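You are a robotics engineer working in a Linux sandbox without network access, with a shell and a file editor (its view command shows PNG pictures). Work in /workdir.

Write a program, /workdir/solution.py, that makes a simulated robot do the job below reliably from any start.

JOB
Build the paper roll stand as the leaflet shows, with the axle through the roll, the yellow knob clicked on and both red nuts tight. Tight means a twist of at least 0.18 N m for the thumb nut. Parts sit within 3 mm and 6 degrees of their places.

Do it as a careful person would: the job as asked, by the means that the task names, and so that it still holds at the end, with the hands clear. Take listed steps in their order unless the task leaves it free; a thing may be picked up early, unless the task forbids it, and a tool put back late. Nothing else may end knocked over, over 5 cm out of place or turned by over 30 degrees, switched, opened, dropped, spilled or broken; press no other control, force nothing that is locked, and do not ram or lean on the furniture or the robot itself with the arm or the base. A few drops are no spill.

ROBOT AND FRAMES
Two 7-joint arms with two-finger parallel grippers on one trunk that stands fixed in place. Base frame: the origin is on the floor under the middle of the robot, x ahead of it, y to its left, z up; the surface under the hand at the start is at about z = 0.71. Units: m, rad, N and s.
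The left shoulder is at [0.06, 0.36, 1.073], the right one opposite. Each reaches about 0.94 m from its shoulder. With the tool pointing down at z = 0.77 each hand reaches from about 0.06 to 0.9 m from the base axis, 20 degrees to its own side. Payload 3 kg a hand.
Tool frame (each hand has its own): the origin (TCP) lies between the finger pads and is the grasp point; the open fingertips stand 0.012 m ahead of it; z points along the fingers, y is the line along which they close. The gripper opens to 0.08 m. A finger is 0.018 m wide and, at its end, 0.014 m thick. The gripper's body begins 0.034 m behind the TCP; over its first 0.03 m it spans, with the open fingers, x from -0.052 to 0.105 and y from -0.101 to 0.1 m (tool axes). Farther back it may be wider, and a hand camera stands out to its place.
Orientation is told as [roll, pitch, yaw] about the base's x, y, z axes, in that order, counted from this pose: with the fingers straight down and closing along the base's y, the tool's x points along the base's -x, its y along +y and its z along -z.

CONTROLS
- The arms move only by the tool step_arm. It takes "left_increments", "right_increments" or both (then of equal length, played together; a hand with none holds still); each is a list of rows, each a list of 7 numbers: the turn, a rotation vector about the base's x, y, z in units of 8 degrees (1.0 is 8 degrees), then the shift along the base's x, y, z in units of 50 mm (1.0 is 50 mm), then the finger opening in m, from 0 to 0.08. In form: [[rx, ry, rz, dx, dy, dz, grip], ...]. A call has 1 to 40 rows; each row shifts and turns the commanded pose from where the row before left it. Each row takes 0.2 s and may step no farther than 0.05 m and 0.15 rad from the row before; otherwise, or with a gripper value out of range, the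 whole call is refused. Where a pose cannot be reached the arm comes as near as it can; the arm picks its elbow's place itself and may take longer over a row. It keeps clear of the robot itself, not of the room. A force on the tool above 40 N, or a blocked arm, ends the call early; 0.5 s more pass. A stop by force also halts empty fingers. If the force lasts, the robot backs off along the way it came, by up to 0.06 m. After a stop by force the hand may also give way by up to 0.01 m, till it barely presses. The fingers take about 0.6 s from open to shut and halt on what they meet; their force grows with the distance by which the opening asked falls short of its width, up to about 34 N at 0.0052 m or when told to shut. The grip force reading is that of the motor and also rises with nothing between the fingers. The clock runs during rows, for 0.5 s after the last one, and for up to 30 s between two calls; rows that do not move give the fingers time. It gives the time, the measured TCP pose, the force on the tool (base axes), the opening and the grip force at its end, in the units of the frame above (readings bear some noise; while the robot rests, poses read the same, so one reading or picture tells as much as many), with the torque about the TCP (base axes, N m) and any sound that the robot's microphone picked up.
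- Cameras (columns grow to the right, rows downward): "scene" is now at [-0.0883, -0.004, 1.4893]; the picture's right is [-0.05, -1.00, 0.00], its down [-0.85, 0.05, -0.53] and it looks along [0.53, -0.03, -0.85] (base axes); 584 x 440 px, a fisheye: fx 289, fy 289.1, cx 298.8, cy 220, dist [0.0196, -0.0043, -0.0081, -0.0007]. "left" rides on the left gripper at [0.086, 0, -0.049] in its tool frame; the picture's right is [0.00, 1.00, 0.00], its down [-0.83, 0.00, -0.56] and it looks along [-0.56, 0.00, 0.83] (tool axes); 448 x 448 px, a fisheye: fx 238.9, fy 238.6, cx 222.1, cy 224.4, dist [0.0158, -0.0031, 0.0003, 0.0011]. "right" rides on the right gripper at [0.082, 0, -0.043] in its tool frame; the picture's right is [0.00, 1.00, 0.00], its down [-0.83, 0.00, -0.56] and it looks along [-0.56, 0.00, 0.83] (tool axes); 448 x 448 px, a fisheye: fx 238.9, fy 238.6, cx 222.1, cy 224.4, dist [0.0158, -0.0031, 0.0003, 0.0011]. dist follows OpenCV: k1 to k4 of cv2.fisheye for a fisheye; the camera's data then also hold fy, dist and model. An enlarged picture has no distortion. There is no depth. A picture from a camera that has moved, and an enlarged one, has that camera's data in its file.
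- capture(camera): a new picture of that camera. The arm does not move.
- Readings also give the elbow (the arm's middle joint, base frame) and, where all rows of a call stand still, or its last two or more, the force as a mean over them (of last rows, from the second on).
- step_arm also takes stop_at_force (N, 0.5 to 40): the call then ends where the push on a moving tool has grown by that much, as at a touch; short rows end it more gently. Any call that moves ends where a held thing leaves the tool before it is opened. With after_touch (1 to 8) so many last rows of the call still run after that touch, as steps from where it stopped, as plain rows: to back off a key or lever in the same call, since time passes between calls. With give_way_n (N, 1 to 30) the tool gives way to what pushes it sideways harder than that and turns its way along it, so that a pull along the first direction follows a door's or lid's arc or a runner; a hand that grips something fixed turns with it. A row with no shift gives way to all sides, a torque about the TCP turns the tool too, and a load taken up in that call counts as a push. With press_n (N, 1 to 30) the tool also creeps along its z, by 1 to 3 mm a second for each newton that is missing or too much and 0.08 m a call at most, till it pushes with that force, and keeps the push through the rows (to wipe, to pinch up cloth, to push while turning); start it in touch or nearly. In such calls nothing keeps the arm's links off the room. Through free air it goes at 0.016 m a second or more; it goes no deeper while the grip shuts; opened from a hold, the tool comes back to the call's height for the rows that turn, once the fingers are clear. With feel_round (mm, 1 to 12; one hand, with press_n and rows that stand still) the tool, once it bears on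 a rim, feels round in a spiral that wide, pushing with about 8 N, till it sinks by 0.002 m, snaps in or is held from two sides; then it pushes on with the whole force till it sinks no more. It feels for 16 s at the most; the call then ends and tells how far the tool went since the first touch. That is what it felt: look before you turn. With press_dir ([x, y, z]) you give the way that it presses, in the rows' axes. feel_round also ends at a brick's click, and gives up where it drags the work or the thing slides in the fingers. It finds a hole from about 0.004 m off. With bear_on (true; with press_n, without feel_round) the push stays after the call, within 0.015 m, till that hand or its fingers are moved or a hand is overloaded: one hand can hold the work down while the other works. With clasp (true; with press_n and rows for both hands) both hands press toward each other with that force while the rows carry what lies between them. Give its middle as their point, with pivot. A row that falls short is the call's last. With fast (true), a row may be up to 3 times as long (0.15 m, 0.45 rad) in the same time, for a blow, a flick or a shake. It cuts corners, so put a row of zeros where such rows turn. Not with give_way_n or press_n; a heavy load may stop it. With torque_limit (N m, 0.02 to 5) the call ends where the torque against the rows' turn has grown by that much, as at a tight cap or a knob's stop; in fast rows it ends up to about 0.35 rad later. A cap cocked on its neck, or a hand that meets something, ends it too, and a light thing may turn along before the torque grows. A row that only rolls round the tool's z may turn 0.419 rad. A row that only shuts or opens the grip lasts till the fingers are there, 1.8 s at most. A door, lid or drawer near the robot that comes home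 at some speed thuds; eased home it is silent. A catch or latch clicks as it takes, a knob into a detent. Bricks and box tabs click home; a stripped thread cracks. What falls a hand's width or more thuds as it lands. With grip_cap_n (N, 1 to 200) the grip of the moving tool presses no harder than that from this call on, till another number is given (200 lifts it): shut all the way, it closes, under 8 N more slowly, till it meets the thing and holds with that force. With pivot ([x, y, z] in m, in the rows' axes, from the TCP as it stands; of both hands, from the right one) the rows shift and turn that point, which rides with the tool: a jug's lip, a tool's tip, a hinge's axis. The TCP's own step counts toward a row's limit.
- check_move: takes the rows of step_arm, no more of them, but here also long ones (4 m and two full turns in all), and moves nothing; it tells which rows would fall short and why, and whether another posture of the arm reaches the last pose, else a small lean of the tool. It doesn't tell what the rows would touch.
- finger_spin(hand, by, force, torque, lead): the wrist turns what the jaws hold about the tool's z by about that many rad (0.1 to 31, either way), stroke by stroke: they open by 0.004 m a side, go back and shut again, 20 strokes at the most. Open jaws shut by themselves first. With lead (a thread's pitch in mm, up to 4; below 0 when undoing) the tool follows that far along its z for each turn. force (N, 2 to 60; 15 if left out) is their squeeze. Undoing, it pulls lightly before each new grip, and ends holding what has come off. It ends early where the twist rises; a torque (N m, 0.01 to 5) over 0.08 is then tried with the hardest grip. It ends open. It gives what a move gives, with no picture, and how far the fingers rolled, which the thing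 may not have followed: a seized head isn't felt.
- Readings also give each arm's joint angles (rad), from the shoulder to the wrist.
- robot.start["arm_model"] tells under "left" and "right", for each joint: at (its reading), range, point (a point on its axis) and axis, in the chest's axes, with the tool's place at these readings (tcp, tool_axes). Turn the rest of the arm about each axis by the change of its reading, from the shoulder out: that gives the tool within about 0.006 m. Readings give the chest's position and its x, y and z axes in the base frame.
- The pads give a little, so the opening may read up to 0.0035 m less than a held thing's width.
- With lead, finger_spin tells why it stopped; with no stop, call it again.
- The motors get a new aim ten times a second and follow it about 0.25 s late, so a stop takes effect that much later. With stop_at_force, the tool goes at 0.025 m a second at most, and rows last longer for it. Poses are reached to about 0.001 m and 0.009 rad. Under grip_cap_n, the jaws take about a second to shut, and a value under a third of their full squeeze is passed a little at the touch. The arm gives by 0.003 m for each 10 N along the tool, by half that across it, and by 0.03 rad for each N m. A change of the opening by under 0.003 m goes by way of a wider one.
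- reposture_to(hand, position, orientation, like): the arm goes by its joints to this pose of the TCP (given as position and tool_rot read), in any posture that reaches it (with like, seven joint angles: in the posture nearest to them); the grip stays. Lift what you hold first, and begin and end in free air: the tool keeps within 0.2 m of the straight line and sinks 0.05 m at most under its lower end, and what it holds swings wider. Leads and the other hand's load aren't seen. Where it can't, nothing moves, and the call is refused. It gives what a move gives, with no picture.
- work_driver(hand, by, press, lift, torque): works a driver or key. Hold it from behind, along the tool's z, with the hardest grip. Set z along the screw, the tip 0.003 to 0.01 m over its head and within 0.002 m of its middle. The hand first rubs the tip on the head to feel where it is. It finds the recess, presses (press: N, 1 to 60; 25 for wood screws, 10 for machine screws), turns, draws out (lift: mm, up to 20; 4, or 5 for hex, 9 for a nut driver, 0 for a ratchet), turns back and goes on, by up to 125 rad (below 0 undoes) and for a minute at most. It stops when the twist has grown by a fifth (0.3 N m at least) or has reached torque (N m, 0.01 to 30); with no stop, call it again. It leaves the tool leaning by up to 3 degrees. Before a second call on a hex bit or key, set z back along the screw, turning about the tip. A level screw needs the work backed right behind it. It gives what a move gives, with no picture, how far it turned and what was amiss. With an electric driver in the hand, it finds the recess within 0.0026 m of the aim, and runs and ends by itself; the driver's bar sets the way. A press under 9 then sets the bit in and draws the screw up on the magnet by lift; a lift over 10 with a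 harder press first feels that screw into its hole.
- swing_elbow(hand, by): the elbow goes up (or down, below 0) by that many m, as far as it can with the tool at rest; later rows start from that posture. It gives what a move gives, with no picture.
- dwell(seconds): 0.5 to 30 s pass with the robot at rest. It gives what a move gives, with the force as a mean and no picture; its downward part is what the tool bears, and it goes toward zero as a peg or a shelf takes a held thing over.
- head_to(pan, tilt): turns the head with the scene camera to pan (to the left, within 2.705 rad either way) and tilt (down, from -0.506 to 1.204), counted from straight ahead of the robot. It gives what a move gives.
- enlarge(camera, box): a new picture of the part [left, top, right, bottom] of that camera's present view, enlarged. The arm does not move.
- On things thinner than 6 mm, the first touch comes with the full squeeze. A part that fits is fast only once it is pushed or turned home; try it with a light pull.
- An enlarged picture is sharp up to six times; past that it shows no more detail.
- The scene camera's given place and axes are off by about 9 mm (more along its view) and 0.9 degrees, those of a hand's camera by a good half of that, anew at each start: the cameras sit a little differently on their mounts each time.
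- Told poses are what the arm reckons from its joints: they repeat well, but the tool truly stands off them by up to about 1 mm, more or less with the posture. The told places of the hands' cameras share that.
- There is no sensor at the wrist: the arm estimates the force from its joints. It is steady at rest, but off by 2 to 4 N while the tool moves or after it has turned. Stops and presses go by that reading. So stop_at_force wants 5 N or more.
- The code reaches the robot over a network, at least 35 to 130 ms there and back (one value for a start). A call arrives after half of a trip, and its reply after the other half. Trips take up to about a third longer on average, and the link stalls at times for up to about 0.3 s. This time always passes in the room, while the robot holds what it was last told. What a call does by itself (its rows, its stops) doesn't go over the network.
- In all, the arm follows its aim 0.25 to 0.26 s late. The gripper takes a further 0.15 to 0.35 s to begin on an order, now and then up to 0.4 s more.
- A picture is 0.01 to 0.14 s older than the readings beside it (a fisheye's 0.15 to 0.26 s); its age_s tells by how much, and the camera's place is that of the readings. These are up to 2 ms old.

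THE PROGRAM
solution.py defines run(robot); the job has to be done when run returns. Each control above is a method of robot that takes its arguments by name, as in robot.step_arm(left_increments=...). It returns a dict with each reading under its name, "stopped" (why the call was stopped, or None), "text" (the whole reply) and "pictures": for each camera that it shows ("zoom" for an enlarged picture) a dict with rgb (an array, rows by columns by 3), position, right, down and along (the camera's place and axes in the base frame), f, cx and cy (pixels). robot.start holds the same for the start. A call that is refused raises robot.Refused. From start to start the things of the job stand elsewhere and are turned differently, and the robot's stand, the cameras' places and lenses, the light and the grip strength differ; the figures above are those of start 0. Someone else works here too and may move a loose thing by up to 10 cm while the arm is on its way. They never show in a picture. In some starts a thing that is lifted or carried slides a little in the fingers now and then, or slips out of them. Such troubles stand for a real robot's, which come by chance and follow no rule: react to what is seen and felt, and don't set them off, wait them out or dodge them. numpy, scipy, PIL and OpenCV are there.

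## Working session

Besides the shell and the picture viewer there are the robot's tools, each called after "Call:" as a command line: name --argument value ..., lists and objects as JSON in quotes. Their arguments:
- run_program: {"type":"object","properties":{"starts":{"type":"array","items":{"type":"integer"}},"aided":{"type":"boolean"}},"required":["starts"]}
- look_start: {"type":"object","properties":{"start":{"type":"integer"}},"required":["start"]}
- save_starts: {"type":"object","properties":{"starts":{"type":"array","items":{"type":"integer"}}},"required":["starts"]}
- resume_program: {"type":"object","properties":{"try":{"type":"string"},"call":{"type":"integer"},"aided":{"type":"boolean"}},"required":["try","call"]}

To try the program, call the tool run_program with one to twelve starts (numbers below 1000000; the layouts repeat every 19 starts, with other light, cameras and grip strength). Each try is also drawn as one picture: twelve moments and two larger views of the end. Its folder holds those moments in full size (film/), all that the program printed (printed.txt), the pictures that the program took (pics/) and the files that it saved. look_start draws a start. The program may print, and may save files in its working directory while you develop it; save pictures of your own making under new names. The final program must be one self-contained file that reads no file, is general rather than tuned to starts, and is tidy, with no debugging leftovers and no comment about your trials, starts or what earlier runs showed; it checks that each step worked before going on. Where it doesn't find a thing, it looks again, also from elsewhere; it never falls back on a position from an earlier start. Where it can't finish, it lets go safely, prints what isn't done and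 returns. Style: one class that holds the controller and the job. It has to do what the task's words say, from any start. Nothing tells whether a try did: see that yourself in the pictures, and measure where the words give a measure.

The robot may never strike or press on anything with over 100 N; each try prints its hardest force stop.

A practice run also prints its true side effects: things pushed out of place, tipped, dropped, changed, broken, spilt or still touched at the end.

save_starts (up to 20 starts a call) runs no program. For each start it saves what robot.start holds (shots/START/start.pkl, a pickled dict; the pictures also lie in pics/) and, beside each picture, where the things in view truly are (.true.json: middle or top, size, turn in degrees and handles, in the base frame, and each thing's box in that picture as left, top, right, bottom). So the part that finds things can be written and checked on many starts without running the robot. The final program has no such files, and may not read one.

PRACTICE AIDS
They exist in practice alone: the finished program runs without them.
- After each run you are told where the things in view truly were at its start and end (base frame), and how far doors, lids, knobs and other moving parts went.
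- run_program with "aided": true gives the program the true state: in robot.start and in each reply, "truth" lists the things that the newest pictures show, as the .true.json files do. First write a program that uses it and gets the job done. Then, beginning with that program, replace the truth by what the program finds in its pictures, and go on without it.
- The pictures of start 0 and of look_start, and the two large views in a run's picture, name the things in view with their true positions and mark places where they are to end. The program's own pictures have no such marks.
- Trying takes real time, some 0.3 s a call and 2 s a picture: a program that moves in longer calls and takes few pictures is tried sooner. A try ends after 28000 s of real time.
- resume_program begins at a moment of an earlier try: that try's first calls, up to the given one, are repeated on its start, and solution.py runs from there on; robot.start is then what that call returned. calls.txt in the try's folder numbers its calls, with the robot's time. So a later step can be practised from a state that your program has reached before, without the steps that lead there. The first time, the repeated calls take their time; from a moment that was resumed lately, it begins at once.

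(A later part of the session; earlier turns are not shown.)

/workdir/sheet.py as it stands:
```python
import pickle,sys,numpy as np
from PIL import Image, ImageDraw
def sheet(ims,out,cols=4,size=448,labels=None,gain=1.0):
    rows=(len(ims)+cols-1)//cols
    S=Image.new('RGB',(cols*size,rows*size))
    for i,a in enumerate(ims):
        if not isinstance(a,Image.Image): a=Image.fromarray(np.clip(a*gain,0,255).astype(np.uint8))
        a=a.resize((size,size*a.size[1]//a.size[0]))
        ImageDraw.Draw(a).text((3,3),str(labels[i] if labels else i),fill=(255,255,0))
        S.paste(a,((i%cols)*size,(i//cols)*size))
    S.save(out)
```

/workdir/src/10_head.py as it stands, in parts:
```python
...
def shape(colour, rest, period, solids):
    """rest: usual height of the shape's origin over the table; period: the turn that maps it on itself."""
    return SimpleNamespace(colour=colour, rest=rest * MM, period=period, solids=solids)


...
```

View /workdir/tmp/a.png

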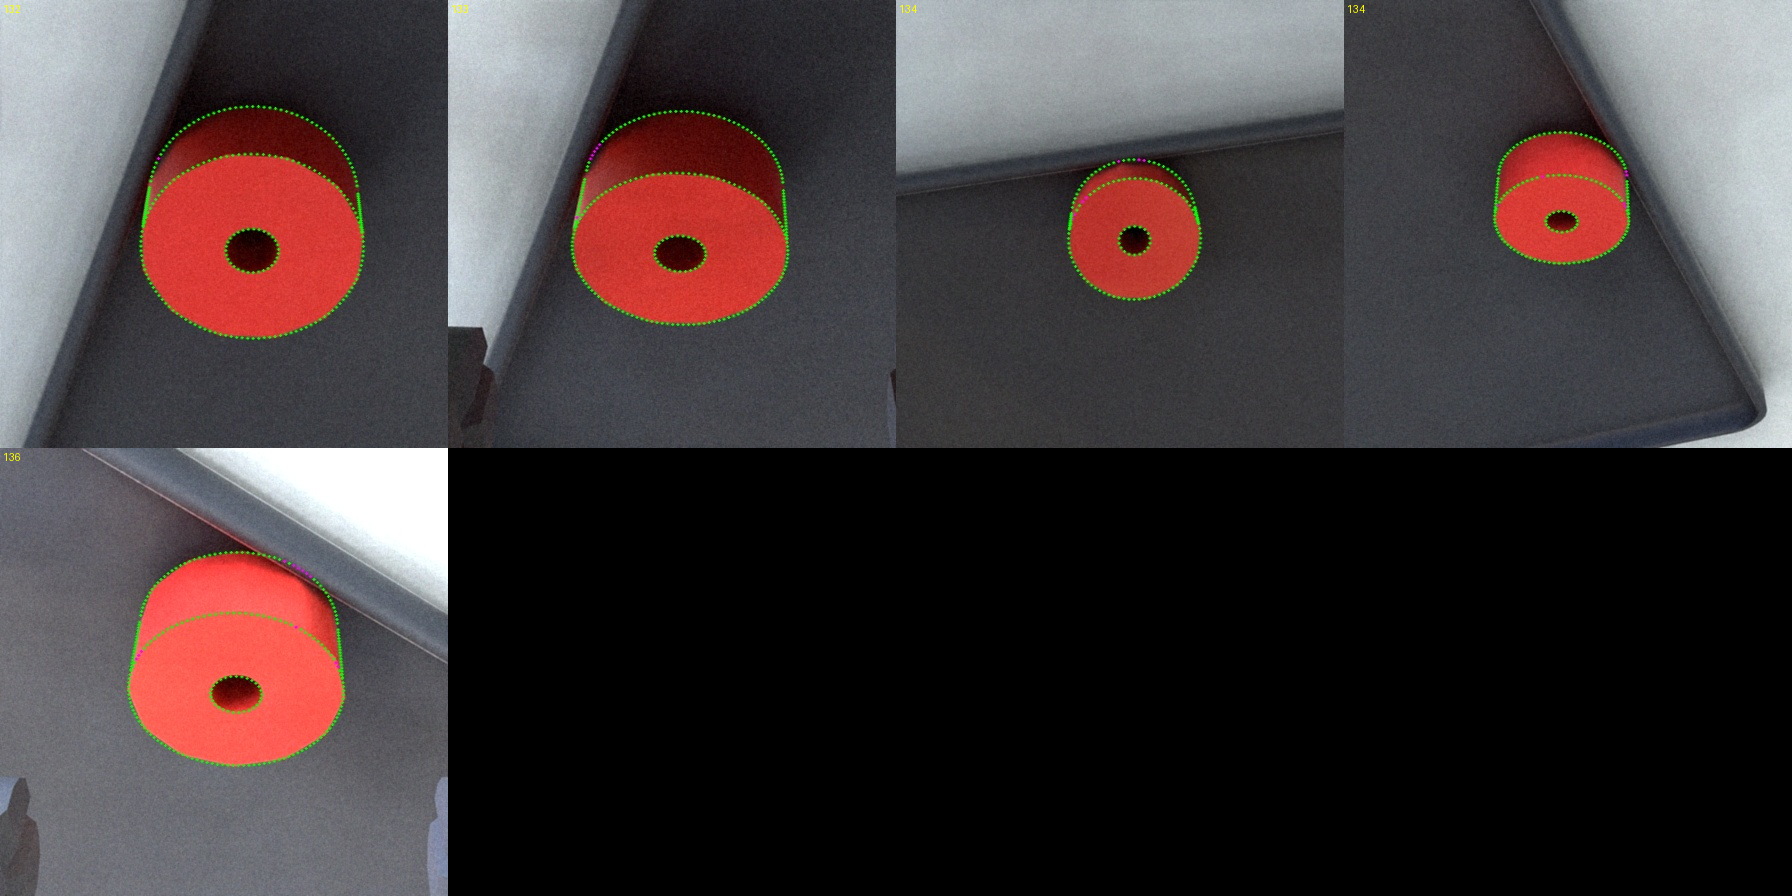

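View /workdir/tmp/b.png

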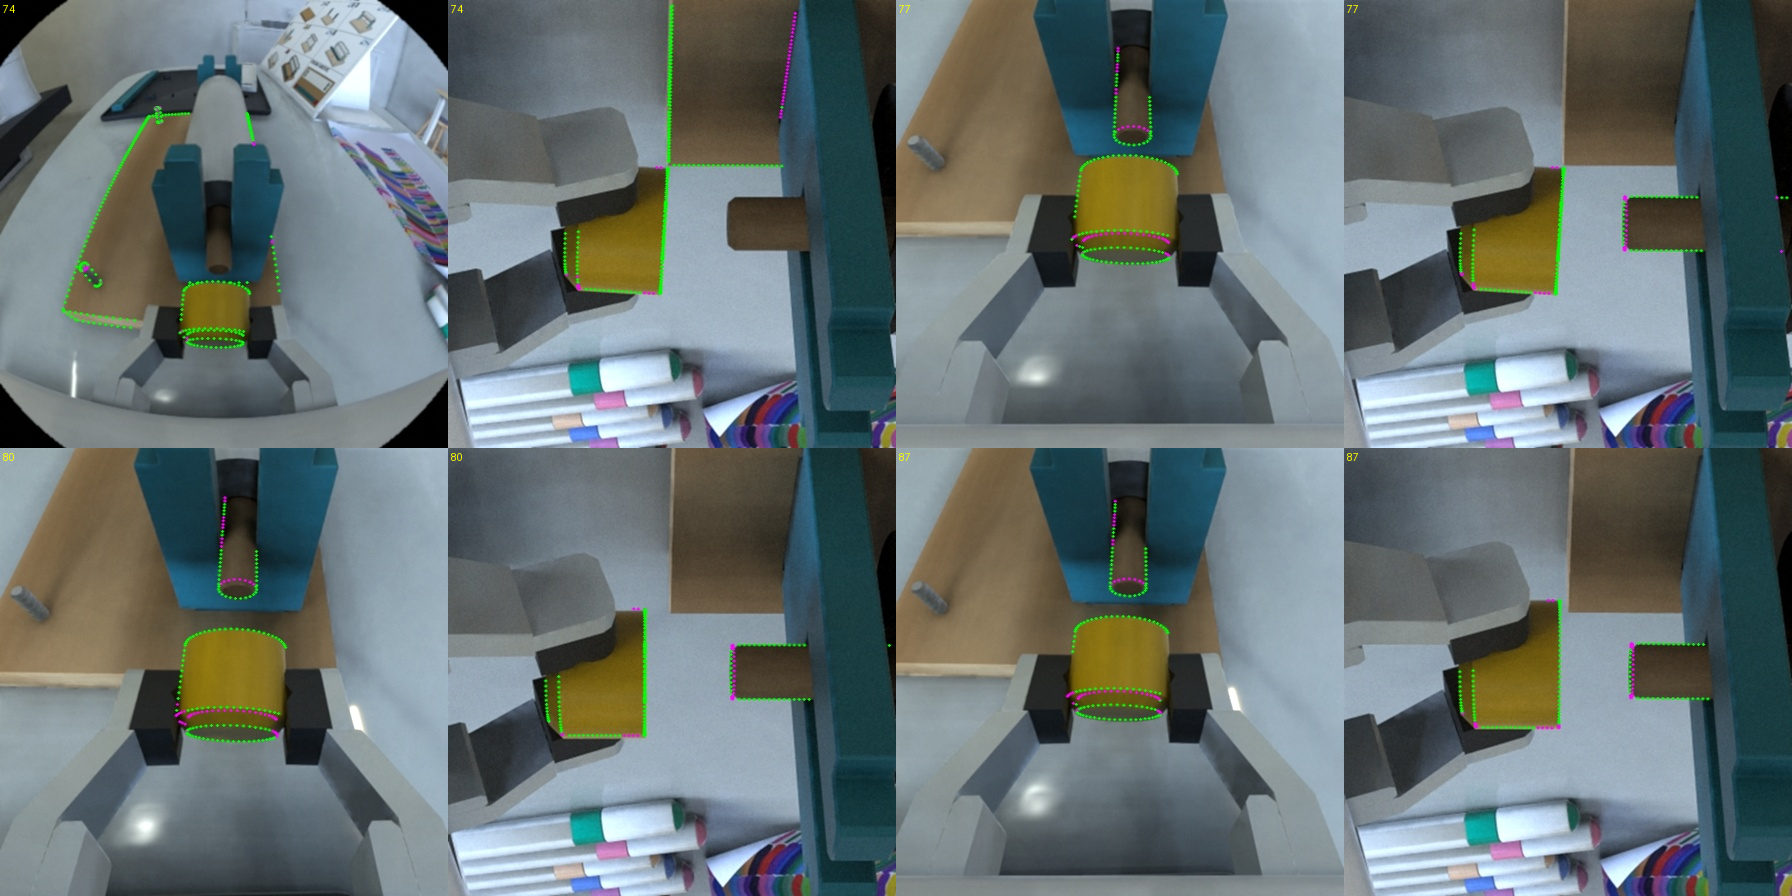

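```bash
cd /workdir && sed -n 1,62p runs/026_start7/log.txt | cut -c1-210
```

```text
== begin survey ()
 spot board view 0 [468.3  45.6 729. ] [ -0.2  -0.1 -74. ] 0.85*1.0 0.73*1.0 0.31*0.6 0.31*0.5 0.30*0.6 0.30*0.5
 fit 1 #31 v[1, 2, 3, 4, 5, 6] board 0.88 [-6.1  5.3  0. ] [ 0.  0. -0.] [0.87, 0.86, 0.88, 0.88, 0.87, 0.88]
 spot fork1 view 7 [ 500.1 -341.7  720.6] [ 0.  -0.2  8.8] 0.89*1.0 0.87*1.0 0.87*1.0 0.87*1.0 0.67*0.9 0.66*1.0 0.66*0.9 0.65*1.0
 spot fork2 view 7 [ 482.7 -254.1  720.6] [ 0.1 -0.2  8.9] 0.87*1.0 0.87*1.0 0.67*0.9 0.66*1.0 0.48*0.4 0.46*0.4 0.46*0.4 0.45*0.6
 spot small tray view 7 [ 494.3 -296.3  708.4] [ 0.1  0.1 98.6] 0.78*1.0 0.46*0.5 0.43*0.7
 spot knob view 7 [313.    2.5 709.8] [-0.  0.  0.] 0.75*1.0 0.43*0.0 0.35*0.0
 spot nut1 view 7 [ 328.2 -275.4  709.8] [0. 0. 0.] 0.86*1.0 0.84*1.0 0.49*0.0
 spot nut2 view 7 [ 402.8 -327.1  714.3] [0. 0. 0.] 0.84*1.0 0.49*0.0 0.28*0.0
 spot ledge view 8 [608.8 375.8 721.4] [-0.1 -0.  83.5] 0.79*1.0 0.78*1.0 0.53*0.6 0.48*0.7 0.48*0.6 0.44*0.7
 spot bar view 8 [365.7 411.6 722.1] [ 0.1 -0.  93.3] 0.89*1.0 0.89*1.0 0.36*0.0 0.35*0.0 0.34*0.0 0.34*0.0
 spot axle view 8 [408.7 534.6 729.9] [  0.   -0.1 -86.8] 0.89*1.0 0.89*1.0 0.74*0.8 0.72*0.8 0.67*0.9 0.65*0.9 0.65*0.8 0.65*0.8
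 spot roll view 8 [483.  418.4 745. ] [ 0.  -0.1 93.4] 0.91*1.0 0.91*1.0 0.90*1.0 0.90*1.0 0.58*1.0 0.48*0.8
 spot large tray view 8 [487.  420.7 709.7] [-0.1  0.1 93.2] 0.61*0.8 0.56*0.6 0.55*0.6
== 1 call 36 t=55
== begin mount_fork ('fork1',)
 meas 2-2 #41 fork1 0.87 [ 3.3  3.4 -0.5] [ 0.2 -0.  -0.2]
 meas 3-3 #43 fork1 0.88 [ 0.5  0.1 -0.3] [-0.  0. -0.]
 #45 t=78 step_arm {'stop_at_force': 9} r [ 518.9 -335.4  727.6] F[ 1.  -0.3  0.9] T[ 0.03  0.03 -0.02] o72.0 
 meas 4-6 #52 fork1 0.80/0.79/0.80 [-2.5 -0.5  1.5] [-0.6 -0.   0. ]
 meas 7-9 #54 fork1 0.73/0.73/0.73 [0.3 0.2 0. ] [-0.2 -0.  -0.1]
 #55 t=98 step_arm {'stop_at_force': 9} l [450.4  11.5 926.2] F[ 0.  -0.8 -0.4] T[0.01 0.02 0.25] o74.1 
 meas 10-12 #64 fork1 0.74/0.69/0.74 [-0.9 -0.6  0.9] [-0.1  0.1 -0.1] | board 0.85/0.85 [ 0.3 -0.7  0.2] [-0.1  0.  -0.1]
 meas 13-15 #66 fork1 0.73/0.64/0.73 [ 0.3  0.6 -0.5] [-0.2 -0.6 -0.1] | board 0.83/0.83 [ 0.2 -0.4  0.1] [ 0.  -0.  -0.1]
 meas 16-18 #68 fork1 0.73/0.74/0.73 [-0.3 -0.1  0.3] [-0.   0.   0.1] | board 0.83/0.83 [ 0.1  0.  -0.3] [-0. -0. -0.]
  lined [-0.38 -0.   -0.09]
 #69 t=120 step_arm {'press_n': 10} l [473.4 171.9 808.5] F[-1.5  0.   9.4] T[0.29 0.18 0.27] o53.3 
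 #70 t=122 step_arm {'press_n': 12} l [473.3 171.8 808.5] F[ 0.   0.5 11.6] T[0.13 0.25 0.14] o53.3 
 meas 19-19 #74 fork1 0.78 [-0.6  0.  -0.5] [ 0.1 -0.1 -0.1] | board 0.88 [-0.3  0.2  0.1] [0.  0.  0.1]
  seat fork1 [-0.6 -0.8  0.7] [ 0.  -0.4 -0.1]
== 2 call 74 t=126
== begin turn_board ()
== 3 call 74 t=126
== begin mount_fork ('fork2',)
 meas 20-20 #79 fork2 0.86 [ 2.9  3.9 -0.3] [ 0.  -0.1 -0.3]
 meas 21-21 #82 fork2 0.88 [ 0.5  0.1 -0.1] [-0.1 -0.  -0. ]
 #84 t=138 step_arm {'stop_at_force': 9} r [ 500.9 -247.8  729.5] F[-1.7 -0.8 -0.2] T[ 0.18 -0.07  0.03] o72.0 
 meas 22-24 #90 fork2 0.80/0.79/0.80 [-2.  -0.7  1.5] [-0.6 -0.1  0.3]
 meas 25-27 #93 fork2 0.74/0.74/0.74 [0.3 0.1 0.2] [-0.4 -0.1 -0. ]
 #94 t=157 step_arm {'stop_at_force': 9} l [449.3  11.9 924. ] F[ 0.3 -0.9 -1. ] T[0.03 0.12 0.13] o74.4 
 #100 t=169 reposture_to {'hand': 'right'} r [ 420.  -359.9 1060.1] F[-0.8 -1.4  0.6] T[ 0.25 -0.07 -0.14] o69.2[ 0.   -0.4   0.    2.48  0.    1.33  0.  ] 
 meas 28-30 #103 fork2 0.85/0.85/0.85 [-3.2 -0.3  2.6] [1.3 1.7 0.1] | board 0.87/0.87 [-0.3  1.3  0.2] [-0.   0.1  0. ]
 meas 31-33 #105 fork2 0.69/0.67/0.73 [ 1.8 -0.  -1.6] [-0.3 -1.1 -0.2] | board 0.87/0.87 [ 0.7  0.7 -0.2] [ 0.  -0.2 -0.4]
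 meas 34-36 #107 fork2 0.74/0.75/0.75 [ 0.8 -0.  -0.8] [-0.  -0.9  0. ] | board 0.86/0.86 [ 0.3  0.3 -0.1] [-0.  0. -0.]
 meas 37-39 #109 fork2 0.73/0.73/0.73 [-0.4 -0.1 -0. ] [-0.  -0.1 -0. ] | board 0.87/0.86 [-0.3  0.1 -0.1] [0. 0. 0.]
  lined [-0.35 -0.09  0.64]
 #110 t=181 step_arm {'press_n': 10} l [537.5 -48.9 808.2] F[-2.8  0.8 10.4] T[0.34 0.03 0.25] o53.3 
 #111 t=182 step_arm {'press_n': 12} l [537.6 -49.2 808.1] F[-1.5  1.2 12. ] T[0.34 0.07 0.25] o53.3 
 meas 40-40 #115 fork2 0.80 [ 0.2  0.3 -0.7] [-0.8 -0.  -0.1] | board 0.89 [-0.1 -0.6  0. ] [-0.   0.   0.3]
  seat fork2 [-0.1 -0.6  0.4] [-0.9 -0.3 -0.1]
== 4 call 115 t=187
== begin mount_roll ()
 meas 41-41 #118 roll 0.88 [-0.8  1.2 -0.4] [-0.   0.4 -0.1]
 meas 42-42 #123 axle 0.85 [-0.7 -0.3  0.5] [ 0.   0.2 -0.1]
 meas 43-43 #125 axle 0.80 [ 0.7  0.1 -0. ] [ 0. -0. -0.]
 #127 t=201 step_arm {'stop_at_force': 9} l [407.5 546.2 732.3] F[-0.2  0.   1.4] T[-0.16 -0.1   0.13] o46.3 
 meas 44-46 #133 axle 0.85/0.85/0.85 [ 0.8  0.1 -0.5] [ 0.  -0.1 -0.3] | roll 0.87/0.87 [ 1.1 -3.2 -1. ] [ 0.  -0.6 -0.1]
 meas 47-49 #136 axle 0.88/0.86/0.88 [-0.9 -0.  -0.1] [-0.   0.1  0. ] | roll 0.83/0.83 [-1.   0.8 -1.2] [0.  0.2 0.1]
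 meas 50-52 #139 axle 0.88/0.85/0.88 [-0.3  0.2  0.4] [ 0. -0.  0.] | roll 0.82/0.82 [-0.1  0.1  0.4] [ 0. -0. -0.]
  lined [-0.39 -0.41  0.09]
 #140 t=218 step_arm {'stop_at_force': 9} l [460.5 780.7 745.1] F[-0.4  0.4  0.1] T[ 0.02  0.27 -0.11] o26.8 
 meas 53-53 #141 roll 0.88 [0.  1.4 1.5] [-0.  -0.1  0. ]
```

View /workdir/runs/026_start7/film.png

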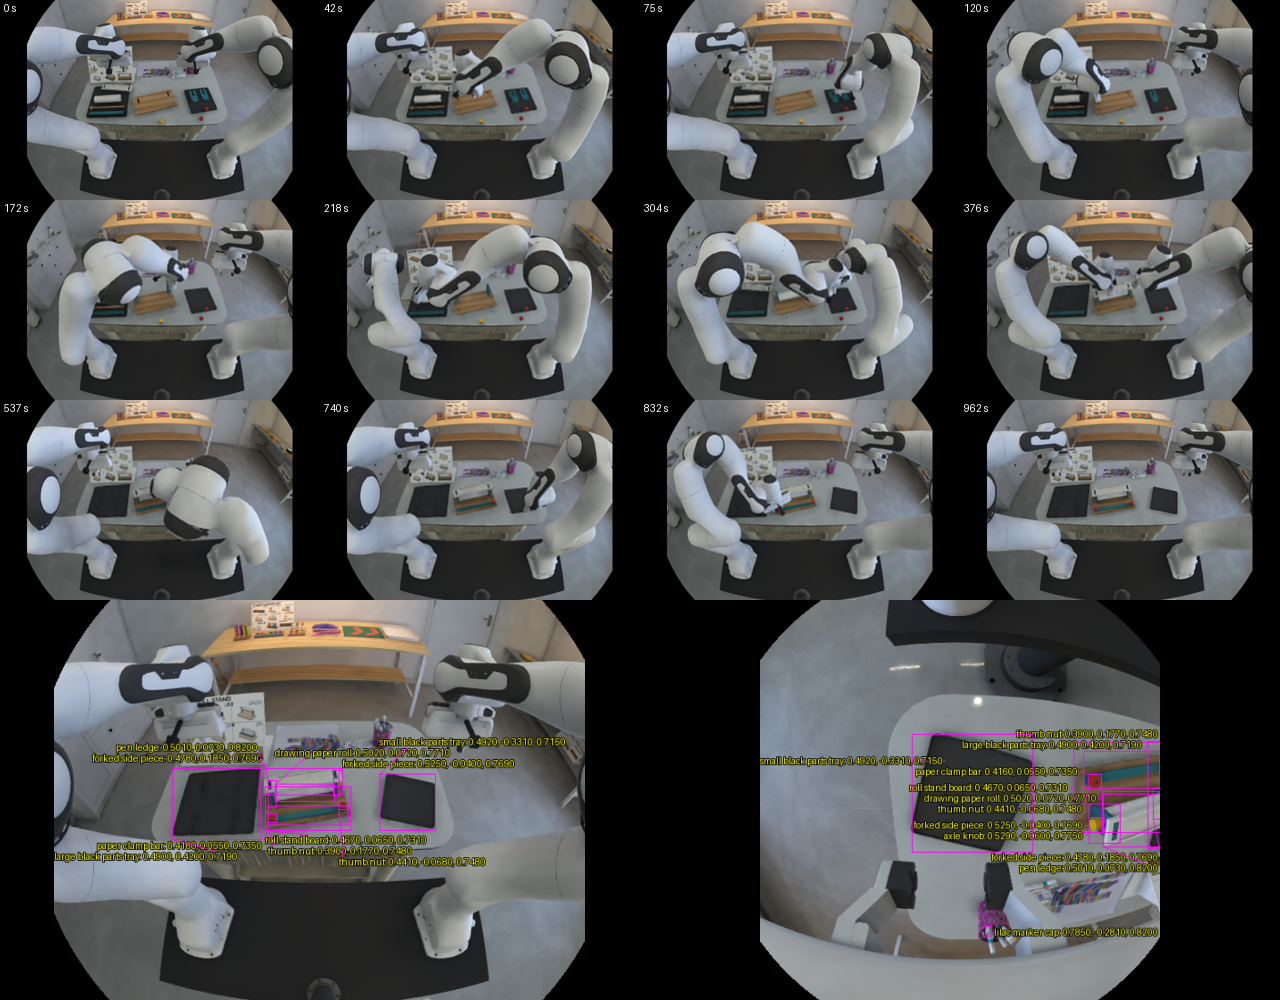

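```bash
cd /workdir && ls runs/026_start7/film; python3 - <<'E'
import cv2,glob,numpy as np
from sheet import sheet
fs=sorted(glob.glob('runs/026_start7/film/*'))
ims=[];lab=[]
for f in fs[:12]:
    im=cv2.imread(f)[:,:,::-1]; h,w=im.shape[:2]
    c=im[int(h*.3):int(h*.75),int(w*.5):int(w*.85)]; ims.append(cv2.resize(c,(360,360))); lab.append(f.split('/')[-1][:14])
sheet(ims,'tmp/a.png',4,360,lab)
E
sed -n 62,158p runs/026_start7/log.txt | grep -v meas | cut -c1-200
```

```text
00_0s.png
01_42s.png
02_75s.png
03_120s.png
04_172s.png
05_218s.png
06_304s.png
07_376s.png
08_537s.png
09_740s.png
10_832s.png
11_962s.png
 #142 t=221 step_arm {'stop_at_force': 9} l [463.9 741.5 746.2] F[-0.6 -0.2 -0.3] T[ 0.03 -0.1   0.  ] o26.8 
 #144 t=228 step_arm {'stop_at_force': 9} l [474.7 572.  746. ] F[ 1.3 -0.4  0.3] T[0.23 0.13 0.23] o26.8 
 #146 t=230 step_arm {'stop_at_force': 9} l [474.7 554.3 743.4] F[-0.6  0.5  0.5] T[-0.13 -0.08 -0.05] o26.8 
 #160 t=248 step_arm {'stop_at_force': 9} l [485.  405.3 747.3] F[1.  1.6 0.1] T[-0.06 -0.1   0.01] o73.8 
  lined [ 0.59  0.53 -0.76  1.01  0.64 -0.43]
 #172 t=265 step_arm {'stop_at_force': 9} l [506.6  49.5 777.7] F[-0.5  0.2 -1.5] T[-0.03 -0.22 -0.03] o55.4 
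  seat axle [ 0.  -1.2  0.2] [0.1 1.9 2.4]
  seat roll [ 0.  -0.   0.6] [ 0.  -0.1 -0.1]
== 5 call 179 t=273
== begin mount_knob ()
 #189 t=288 step_arm {'stop_at_force': 9} r [312.6   6.5 727.4] F[ 1.7 -0.5 -0.3] T[-0.04  0.05  0.17] o46.0 
  lined [ 0.19  0.75 -0.33]
 #212 t=319 step_arm {'stop_at_force': 9} l [466.  199.5 775.8] F[-0.6  1.7 -0.5] T[-0.26 -0.17  0.16] o45.5 
 #214 t=322 step_arm {'stop_at_force': 9} l [465.8 198.8 775.9] F[-0.3  1.  -0.4] T[-0.14  0.08 -0.07] o26.8 
 #215 t=325 step_arm {'stop_at_force': 15} r [545.2 -70.6 774.8] F[-1.  -4.4  0.8] T[ 0.27 -0.11 -0.28] o26.8 heard: snap
 #218 t=329 step_arm {'stop_at_force': 9} l [466.6 198.8 775.8] F[-0.3 -0.8  0.1] T[-0.14  0.1   0.05] o26.8 
== 6 call 223 t=339
== begin centre_roll ()
  seat roll [0.  0.1 1.1] [-0.1  0.2  0.3]
== 7 call 227 t=345
== begin mount_ledge ()
 #236 t=357 step_arm {'stop_at_force': 9} l [612.8 402.5 736.4] F[0.3 0.6 0.3] T[-0.11 -0.21 -0.04] o75.9 
  lined [-0.54  0.4   0.36 -0.03  0.55 -0.32]
 #251 t=376 step_arm {'stop_at_force': 6} l [499.4  86.7 827.2] F[-1.6 -1.3 -1.2] T[ 0.07 -0.15  0.01] o57.7 stopped in row 11 (left hand): the force on the tool changed by as much as was asked; the c
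  seat ledge [0.9 1.4 0.8] [-0.4 -0.1 -0.2]
== 8 call 255 t=379
== begin mount_bar ()
 #265 t=395 step_arm {'stop_at_force': 9} l [357.5 550.7 741.3] F[ 1.4  0.3 -0.6] T[ 0.1  -0.08 -0.11] o39.8 
  lined [0.33 0.18 0.6 ]
 #282 t=413 step_arm {'stop_at_force': 6} l [384.8 170.2 775.5] F[ 1.3  0.  -1. ] T[0.12 0.14 0.02] o21.1 
  lined [-0.26 -0.08  0.24]
 #288 t=417 step_arm {'stop_at_force': 6} l [383.3 170.8 767.4] F[ 0.4 -0.2  0.8] T[0.11 0.14 0.03] o21.1 
 #289 t=419 step_arm {'stop_at_force': 6} l [383.7 170.3 753.1] F[-0.9  0.  -0.5] T[-0.07 -0.21  0.11] o21.1 
  seat bar [0.2 0.  0.2] [-0.  -0.  -0.3]
== 9 call 294 t=423
== begin start_nut ('nut1', 'right')
 #304 t=442 step_arm {'stop_at_force': 9} r [ 329.6 -273.1  725.6] F[-1.   0.5  1.8] T[ 0.09 -0.14  0.01] o45.0 
  lined [-0.31  0.05  0.21]
 #312 t=452 step_arm {'stop_at_force': 9} r [457.  -78.5 768.9] F[ 0.7 -1.1 -0.1] T[ 0.23  0.04 -0.02] o26.5 
 #313 t=454 step_arm {'press_n': 5} r [457.  -78.9 764.2] F[ 0.8 -0.5  1.5] T[0.07 0.13 0.06] o26.5 
 #314 t=456 step_arm {'press_n': 4} r [456.8 -80.  761.2] F[-3.7 -1.4  6.2] T[-0.08  0.27 -0.09] o26.5 
== 10 call 315 t=458
== begin tighten ('nut1', 'right')
 #319 t=477 step_arm {'grip_cap_n': 10} r [457.3 -78.9 758.1] F[-0.1 -0.4 -0.2] T[ 0.02  0.05 -0.16] o36.4 
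 #320 t=491 step_arm {'grip_cap_n': 10} r [457.6 -79.4 758. ] F[ 1.4 -0.5 -0.7] T[ 0.03  0.09 -0.05] o35.6 
 #323 t=506 step_arm {'grip_cap_n': 10} r [456.4 -79.1 757.2] F[ 1.1 -0.6  0. ] T[ 0.09  0.18 -0.16] o35.6 
 #324 t=521 step_arm {'grip_cap_n': 10} r [457.  -79.3 756.7] F[ 0.6 -0.5  0. ] T[ 0.09  0.03 -0.01] o35.9 
 #327 t=536 step_arm {'grip_cap_n': 10} r [456.1 -79.2 755.5] F[ 0.3 -0.3 -2.6] T[ 0.19  0.01 -0.06] o35.6 
 #328 t=552 step_arm {'grip_cap_n': 10} r [456.  -79.6 755.7] F[ 2.1 -0.3  0. ] T[ 0.07  0.07 -0.02] o35.9 
 #331 t=567 step_arm {'grip_cap_n': 10} r [455.8 -79.9 755.8] F[-0.6 -1.1 -1.6] T[ 0.12 -0.15 -0.13] o36.1 
  wrench 11.8 [26.3 26.3 26.3 26.  26.  26.  26.  26.  26.  26.  26.  26.  26.  35.9] [-0.24 -0.15 -0.14 -0.14 -0.21 -0.15 -0.16 -0.16 -0.13 -0.15 -0.27 -0.25 -0.16 -0.18] 0.02
 #350 t=601 step_arm {'grip_cap_n': 10} r [453.3 -79.5 755.3] F[ 0.9  0.  -0.5] T[ 0.11  0.05 -0.2 ] o35.9 
  wrench 10.7 [26.  25.5 25.5 25.5 25.5 25.5 25.5 26.5 36.4] [-0.23  0.07  0.15  0.21 -0.12  0.46  0.54  0.34 -0.16] 0.5
== 11 call 362 t=614
```

View /workdir/tmp/a.png

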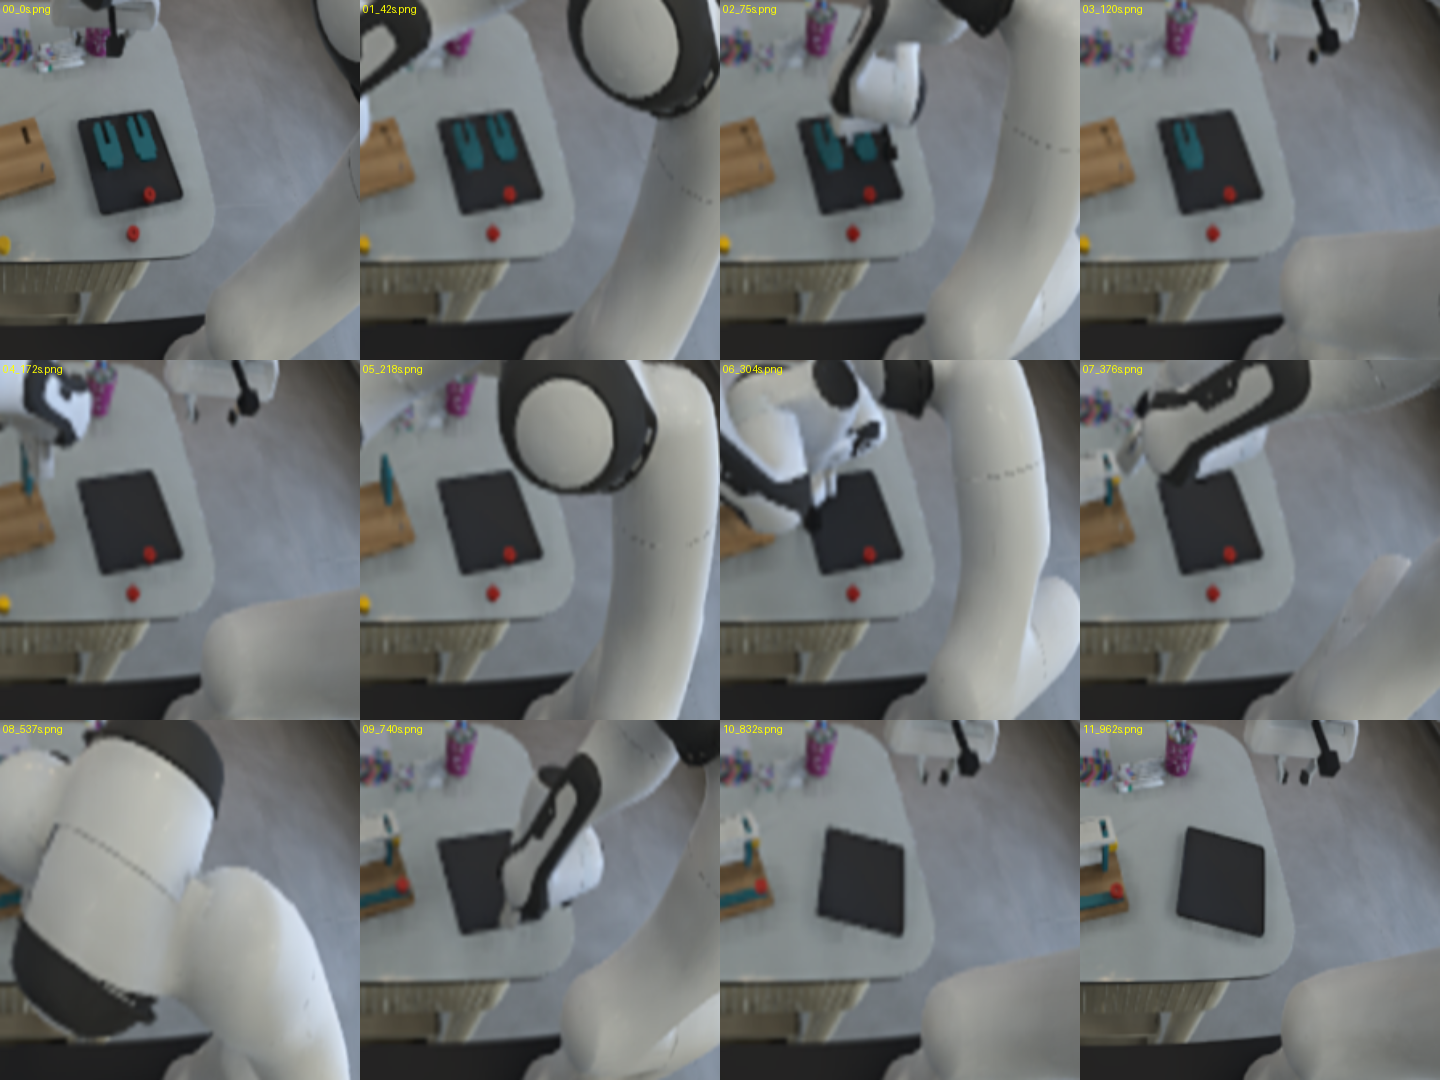

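```bash
cd /workdir && grep -n -A32 "begin start_nut ('nut2'" runs/026_start9/log.txt | cut -c1-330; for n in 1 2 4 7 10; do echo start $n; grep -h "press_n': [456]" runs/026_start$n/log.txt | cut -c1-150; done
```

```text
205:== begin start_nut ('nut2', 'left')
206- meas 154-154 #455 nut2 0.89 [-0.1 -0.5 -0.2] [0. 0. 0.]
207- meas 155-155 #457 nut2 0.89 [-0.3 -0.2 -0.2] [0. 0. 0.]
208- #459 t=858 step_arm {'stop_at_force': 9} r [ 385.1 -423.5  732.4] F[-0.6 -0.8 -1.7] T[-0.09  0.02  0.18] o44.9 
209- meas 156-156 #462 board 0.78 [ 1.  -0.8 -0.3] [-0.   0.  -0.7]
210- meas 157-159 #464 nut2 0.88/0.87/0.88 [-0.2  0.1 -0.5] [-0.1  1.2 -0. ] | board 0.78/0.78 [-0.2  0.5  0.5] [-0.1  0.1  0.2]
211- meas 160-162 #466 nut2 0.88/0.88/0.89 [ 0.   0.4 -0.3] [-0. -0.  0.] | board 0.78/0.78 [-0.  -0.1 -0.2] [ 0.1 -0.  -0. ]
212-  lined [ 0.24 -0.01  0.16]
213- #467 t=871 step_arm {'stop_at_force': 9} r [452.5  92.3 770.7] F[0.1 0.6 1.3] T[-0.06  0.15  0.12] o27.0 
214- #468 t=873 step_arm {'press_n': 5} r [452.7  92.7 770.3] F[-0.7  0.1  3.6] T[-0.04 -0.15  0.14] o27.0 
215- #469 t=875 step_arm {'press_n': 4} r [452.5  92.7 769.8] F[-0.2  0.1  3.7] T[-0.13  0.02  0.25] o27.0 heard: thud
216- #470 t=888 step_arm {'press_n': 6, 'feel_round': 3} r [460.6  87.2 757.9] F[-1.  -1.9  2.1] T[ 0.18 -0.06  0.26] o27.0 the right tool went since the first touch: [0.0079, -0.0056, -0.0119] stopped in row 6 (right hand): it sank and bears again, or is held from two sides; the commanded pose is now the measured one
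217-== 12 call 471 t=889
218-== begin tighten ('nut2', 'left')
219- #474 t=896 reposture_to {'hand': 'right'} r [ 419.6 -359.9 1059.8] F[0.7 0.5 1.4] T[-0.02  0.01  0.02] o35.1[ 0.   -0.4   0.    2.48  0.    1.32  0.  ] 
220- #476 t=902 step_arm {} l [452.7  91.5 792.5] F[-3.3  1.5  2.1] T[-0.21 -0.76 -0.09] o39.7 stops so far: 1, the hardest at 40 N stopped in row 15 (left hand): the force on the tool passed its limit at 40 N (the readings are from after the stop); the commanded pose is now the measured one
221-!! ['tighten:1493', 'go:510', 'move:462']
222->>> Trouble: the left hand did not arrive (stopped in row 15 (left hand): the force on the tool passed its limit at 40 N (the readings are from after the stop); the commanded pose is now the measured one).
223-== T4 call 476 t=902
224-recover {'left': None, 'right': None} set()
225- #477 t=904 dwell {'seconds': 2} stops so far: 1, the hardest at 40 N
226-recovered {'left': None, 'right': None}
227- #485 t=919 step_arm {} l [454.   91.9 792.3] F[-3.6  1.4  2.6] T[-0.31 -0.79 -0.17] o39.7 stops so far: 2, the hardest at 40 N stopped in row 15 (left hand): the force on the tool passed its limit at 40 N (the readings are from after the stop); the commanded pose is now the measured one
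228-!! ['tighten:1493', 'go:510', 'move:462']
229->>> Trouble: the left hand did not arrive (stopped in row 15 (left hand): the force on the tool passed its limit at 40 N (the readings are from after the stop); the commanded pose is now the measured one).
230-== T5 call 485 t=919
231-recover {'left': None, 'right': None} set()
232- #486 t=922 dwell {'seconds': 2} stops so far: 2, the hardest at 40 N
233-recovered {'left': None, 'right': None}
234- #494 t=936 step_arm {} l [453.2  91.1 792.4] F[-3.7  1.1  3.4] T[-0.18 -0.81 -0.15] o39.7 stops so far: 3, the hardest at 40 N stopped in row 14 (left hand): the force on the tool passed its limit at 40 N (the readings are from after the stop); the commanded pose is now the measured one
235-!! ['tighten:1493', 'go:510', 'move:462']
236->>> Trouble: the left hand did not arrive (stopped in row 14 (left hand): the force on the tool passed its limit at 40 N (the readings are from after the stop); the commanded pose is now the measured one).
237-== T6 call 494 t=936
start 1
 #322 t=495 step_arm {'press_n': 5} r [531.4 -39.3 768.3] F[ 0.2 -1.4  3.3] T[ 0.1   0.22 -0.01] o25.4 
 #323 t=497 step_arm {'press_n': 4} r [530.9 -40.2 762.7] F[-1.9 -4.   6.7] T[ 0.17 -0.1   0.26] o25.4 
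 #393 t=683 step_arm {'press_n': 5} r [521.5 210.  765.2] F[-0.6 -0.7  0.7] T[0.1  0.01 0.04] o26.0 
 #394 t=686 step_arm {'press_n': 4} r [521.8 209.1 762.3] F[ 0.2 -3.4  3.5] T[ 0.02 -0.07  0.19] o25.4 
start 2
 #379 t=598 step_arm {'press_n': 5} r [585.5 -73.2 765.6] F[ 0.1 -0.5  0. ] T[ 0.   -0.05 -0.11] o26.0 
 #380 t=600 step_arm {'press_n': 4} r [586.4 -74.  762.9] F[-0.6 -1.9  4.5] T[ 0.33 -0.18  0.01] o25.3 
 #451 t=788 step_arm {'press_n': 5} r [562.  175.6 762.9] F[-2.  -2.2  4.4] T[-0.02  0.06  0.08] o26.2 
 #452 t=790 step_arm {'press_n': 4} r [562.  175.7 762.8] F[-2.9 -0.8  4.1] T[ 0.04 -0.08 -0.04] o26.2 
start 4
 #541 t=853 step_arm {'press_n': 5} r [402.4 -99.5 763.8] F[-0.7 -0.5  1.2] T[ 0.08 -0.05 -0.13] o26.6 stops so far: 1, the hardest at 53 N
 #542 t=855 step_arm {'press_n': 4} r [ 402.7 -100.2  763.5] F[ 2.6 -3.1  2.3] T[ 0.36  0.17 -0.09] o25.4 stops so far: 1, the hardest at 53 N
 #614 t=1046 step_arm {'press_n': 5} r [431.1 150.1 762.3] F[ 1.1 -0.1 -0.1] T[-0.11  0.12 -0.18] o25.4 stops so far: 1, the hardest at 53 N
 #615 t=1048 step_arm {'press_n': 4} r [431.3 150.  762.2] F[-1.5 -5.1  4.1] T[-0.05  0.22 -0.09] o25.4 stops so far: 1, the hardest at 53 N
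start 7
 #313 t=454 step_arm {'press_n': 5} r [457.  -78.9 764.2] F[ 0.8 -0.5  1.5] T[0.07 0.13 0.06] o26.5 
 #314 t=456 step_arm {'press_n': 4} r [456.8 -80.  761.2] F[-3.7 -1.4  6.2] T[-0.08  0.27 -0.09] o26.5 
 #480 t=785 step_arm {'press_n': 5} r [381.5 156.5 770.2] F[ 1.  -0.7  1.4] T[0.06 0.22 0.05] o25.5 
 #481 t=788 step_arm {'press_n': 4} r [380.6 163.  766.4] F[ 3.  -3.   5.1] T[ 0.23  0.24 -0.01] o25.2 
start 10
 #458 t=734 step_arm {'press_n': 5} r [ 510.9 -147.3  769.4] F[ 0.1 -3.2  5.2] T[0.27 0.13 0.02] o26.4 
 #459 t=737 step_arm {'press_n': 4} r [ 511.  -147.5  769.4] F[2.5 0.7 4.4] T[-0.02 -0.07 -0.09] o26.4 
 #460 t=740 step_arm {'press_n': 6, 'feel_round': 3} r [ 508.9 -148.7  763.2] F[2.8 0.5 1. ] T[ 0.17  0.07 -0.16] o26.4 the right tool went since the 
 #534 t=933 step_arm {'press_n': 5} r [524.1 101.  763.8] F[-0.7 -1.4  5. ] T[-0.09  0.15  0.02] o26.4 
 #535 t=935 step_arm {'press_n': 4} r [524.3 101.5 763.6] F[ 0.  -0.4  3.1] T[-0.41  0.06 -0.08] o26.4 
```

```bash
cd /workdir && ls runs/026_start9 | grep -v -E "^fit|mark"; ls runs/026_start9/film; grep -E "^(46[0-9]|47[0-6])\b" runs/026_start9/calls.txt | cut -c1-160; head -5 runs/026_start9/calls.txt; grep -E ">>>|==" runs/026_start9/log.txt | cut -c1-150 | head -50
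```

```text
calls.txt
film
film.png
log.pkl
log.txt
pics
printed.txt
solution.py
00_0s.png
01_39s.png
02_68s.png
03_116s.png
04_170s.png
05_219s.png
06_309s.png
07_385s.png
08_538s.png
09_762s.png
10_852s.png
11_992s.png
460 860.0 s step_arm
461 865.6 s step_arm
462 865.8 s capture
463 867.4 s step_arm
464 867.6 s enlarge
465 869.2 s step_arm
466 869.3 s enlarge
467 870.9 s step_arm
468 872.7 s step_arm
469 875.1 s step_arm
470 887.5 s step_arm
471 889.3 s step_arm
472 889.4 s check_move
473 893.9 s step_arm
474 896.5 s reposture_to
475 898.1 s step_arm
476 901.6 s step_arm
1 0.1 s check_move
2 2.7 s step_arm
3 2.9 s check_move
4 5.5 s step_arm
5 6.7 s step_arm
== begin survey ()
== 1 call 44 t=84
== begin mount_fork ('fork1',)
== 2 call 81 t=145
== begin turn_board ()
== 3 call 117 t=212
== begin mount_fork ('fork2',)
>>> Trouble: the right hand did not arrive (it fell short).
== T1 call 131 t=239
>>> Trouble: the fork2 is not where it was.
== T2 call 148 t=275
>>> Trouble: the fork2 is not where it was.
== T3 call 173 t=325
== 4 call 223 t=413
== begin mount_roll ()
== 5 call 288 t=504
== begin mount_knob ()
== 6 call 330 t=573
== begin centre_roll ()
== 7 call 334 t=580
== begin mount_ledge ()
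== 8 call 366 t=620
== begin mount_bar ()
== 9 call 401 t=663
== begin start_nut ('nut1', 'right')
== 10 call 422 t=696
== begin tighten ('nut1', 'right')
== 11 call 450 t=846
== begin start_nut ('nut2', 'left')
== 12 call 471 t=889
== begin tighten ('nut2', 'left')
>>> Trouble: the left hand did not arrive (stopped in row 15 (left hand): the force on the tool passed its limit at 40 N (the readings are from after 
== T4 call 476 t=902
>>> Trouble: the left hand did not arrive (stopped in row 15 (left hand): the force on the tool passed its limit at 40 N (the readings are from after 
== T5 call 485 t=919
>>> Trouble: the left hand did not arrive (stopped in row 14 (left hand): the force on the tool passed its limit at 40 N (the readings are from after 
== T6 call 494 t=936
>>> Trouble: the left hand did not arrive (stopped in row 14 (left hand): the force on the tool passed its limit at 40 N (the readings are from after 
== T7 call 503 t=952
>>> Trouble: the left hand did not arrive (stopped in row 15 (left hand): the force on the tool passed its limit at 40 N (the readings are from after 
== T8 call 513 t=970
>>> Trouble: the left hand did not arrive (stopped in row 15 (left hand): the force on the tool passed its limit at 40 N (the readings are from after 
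== begin clear_hands ()
== 14 call 525 t=992
>>> Not done: tightening the left nut.
```

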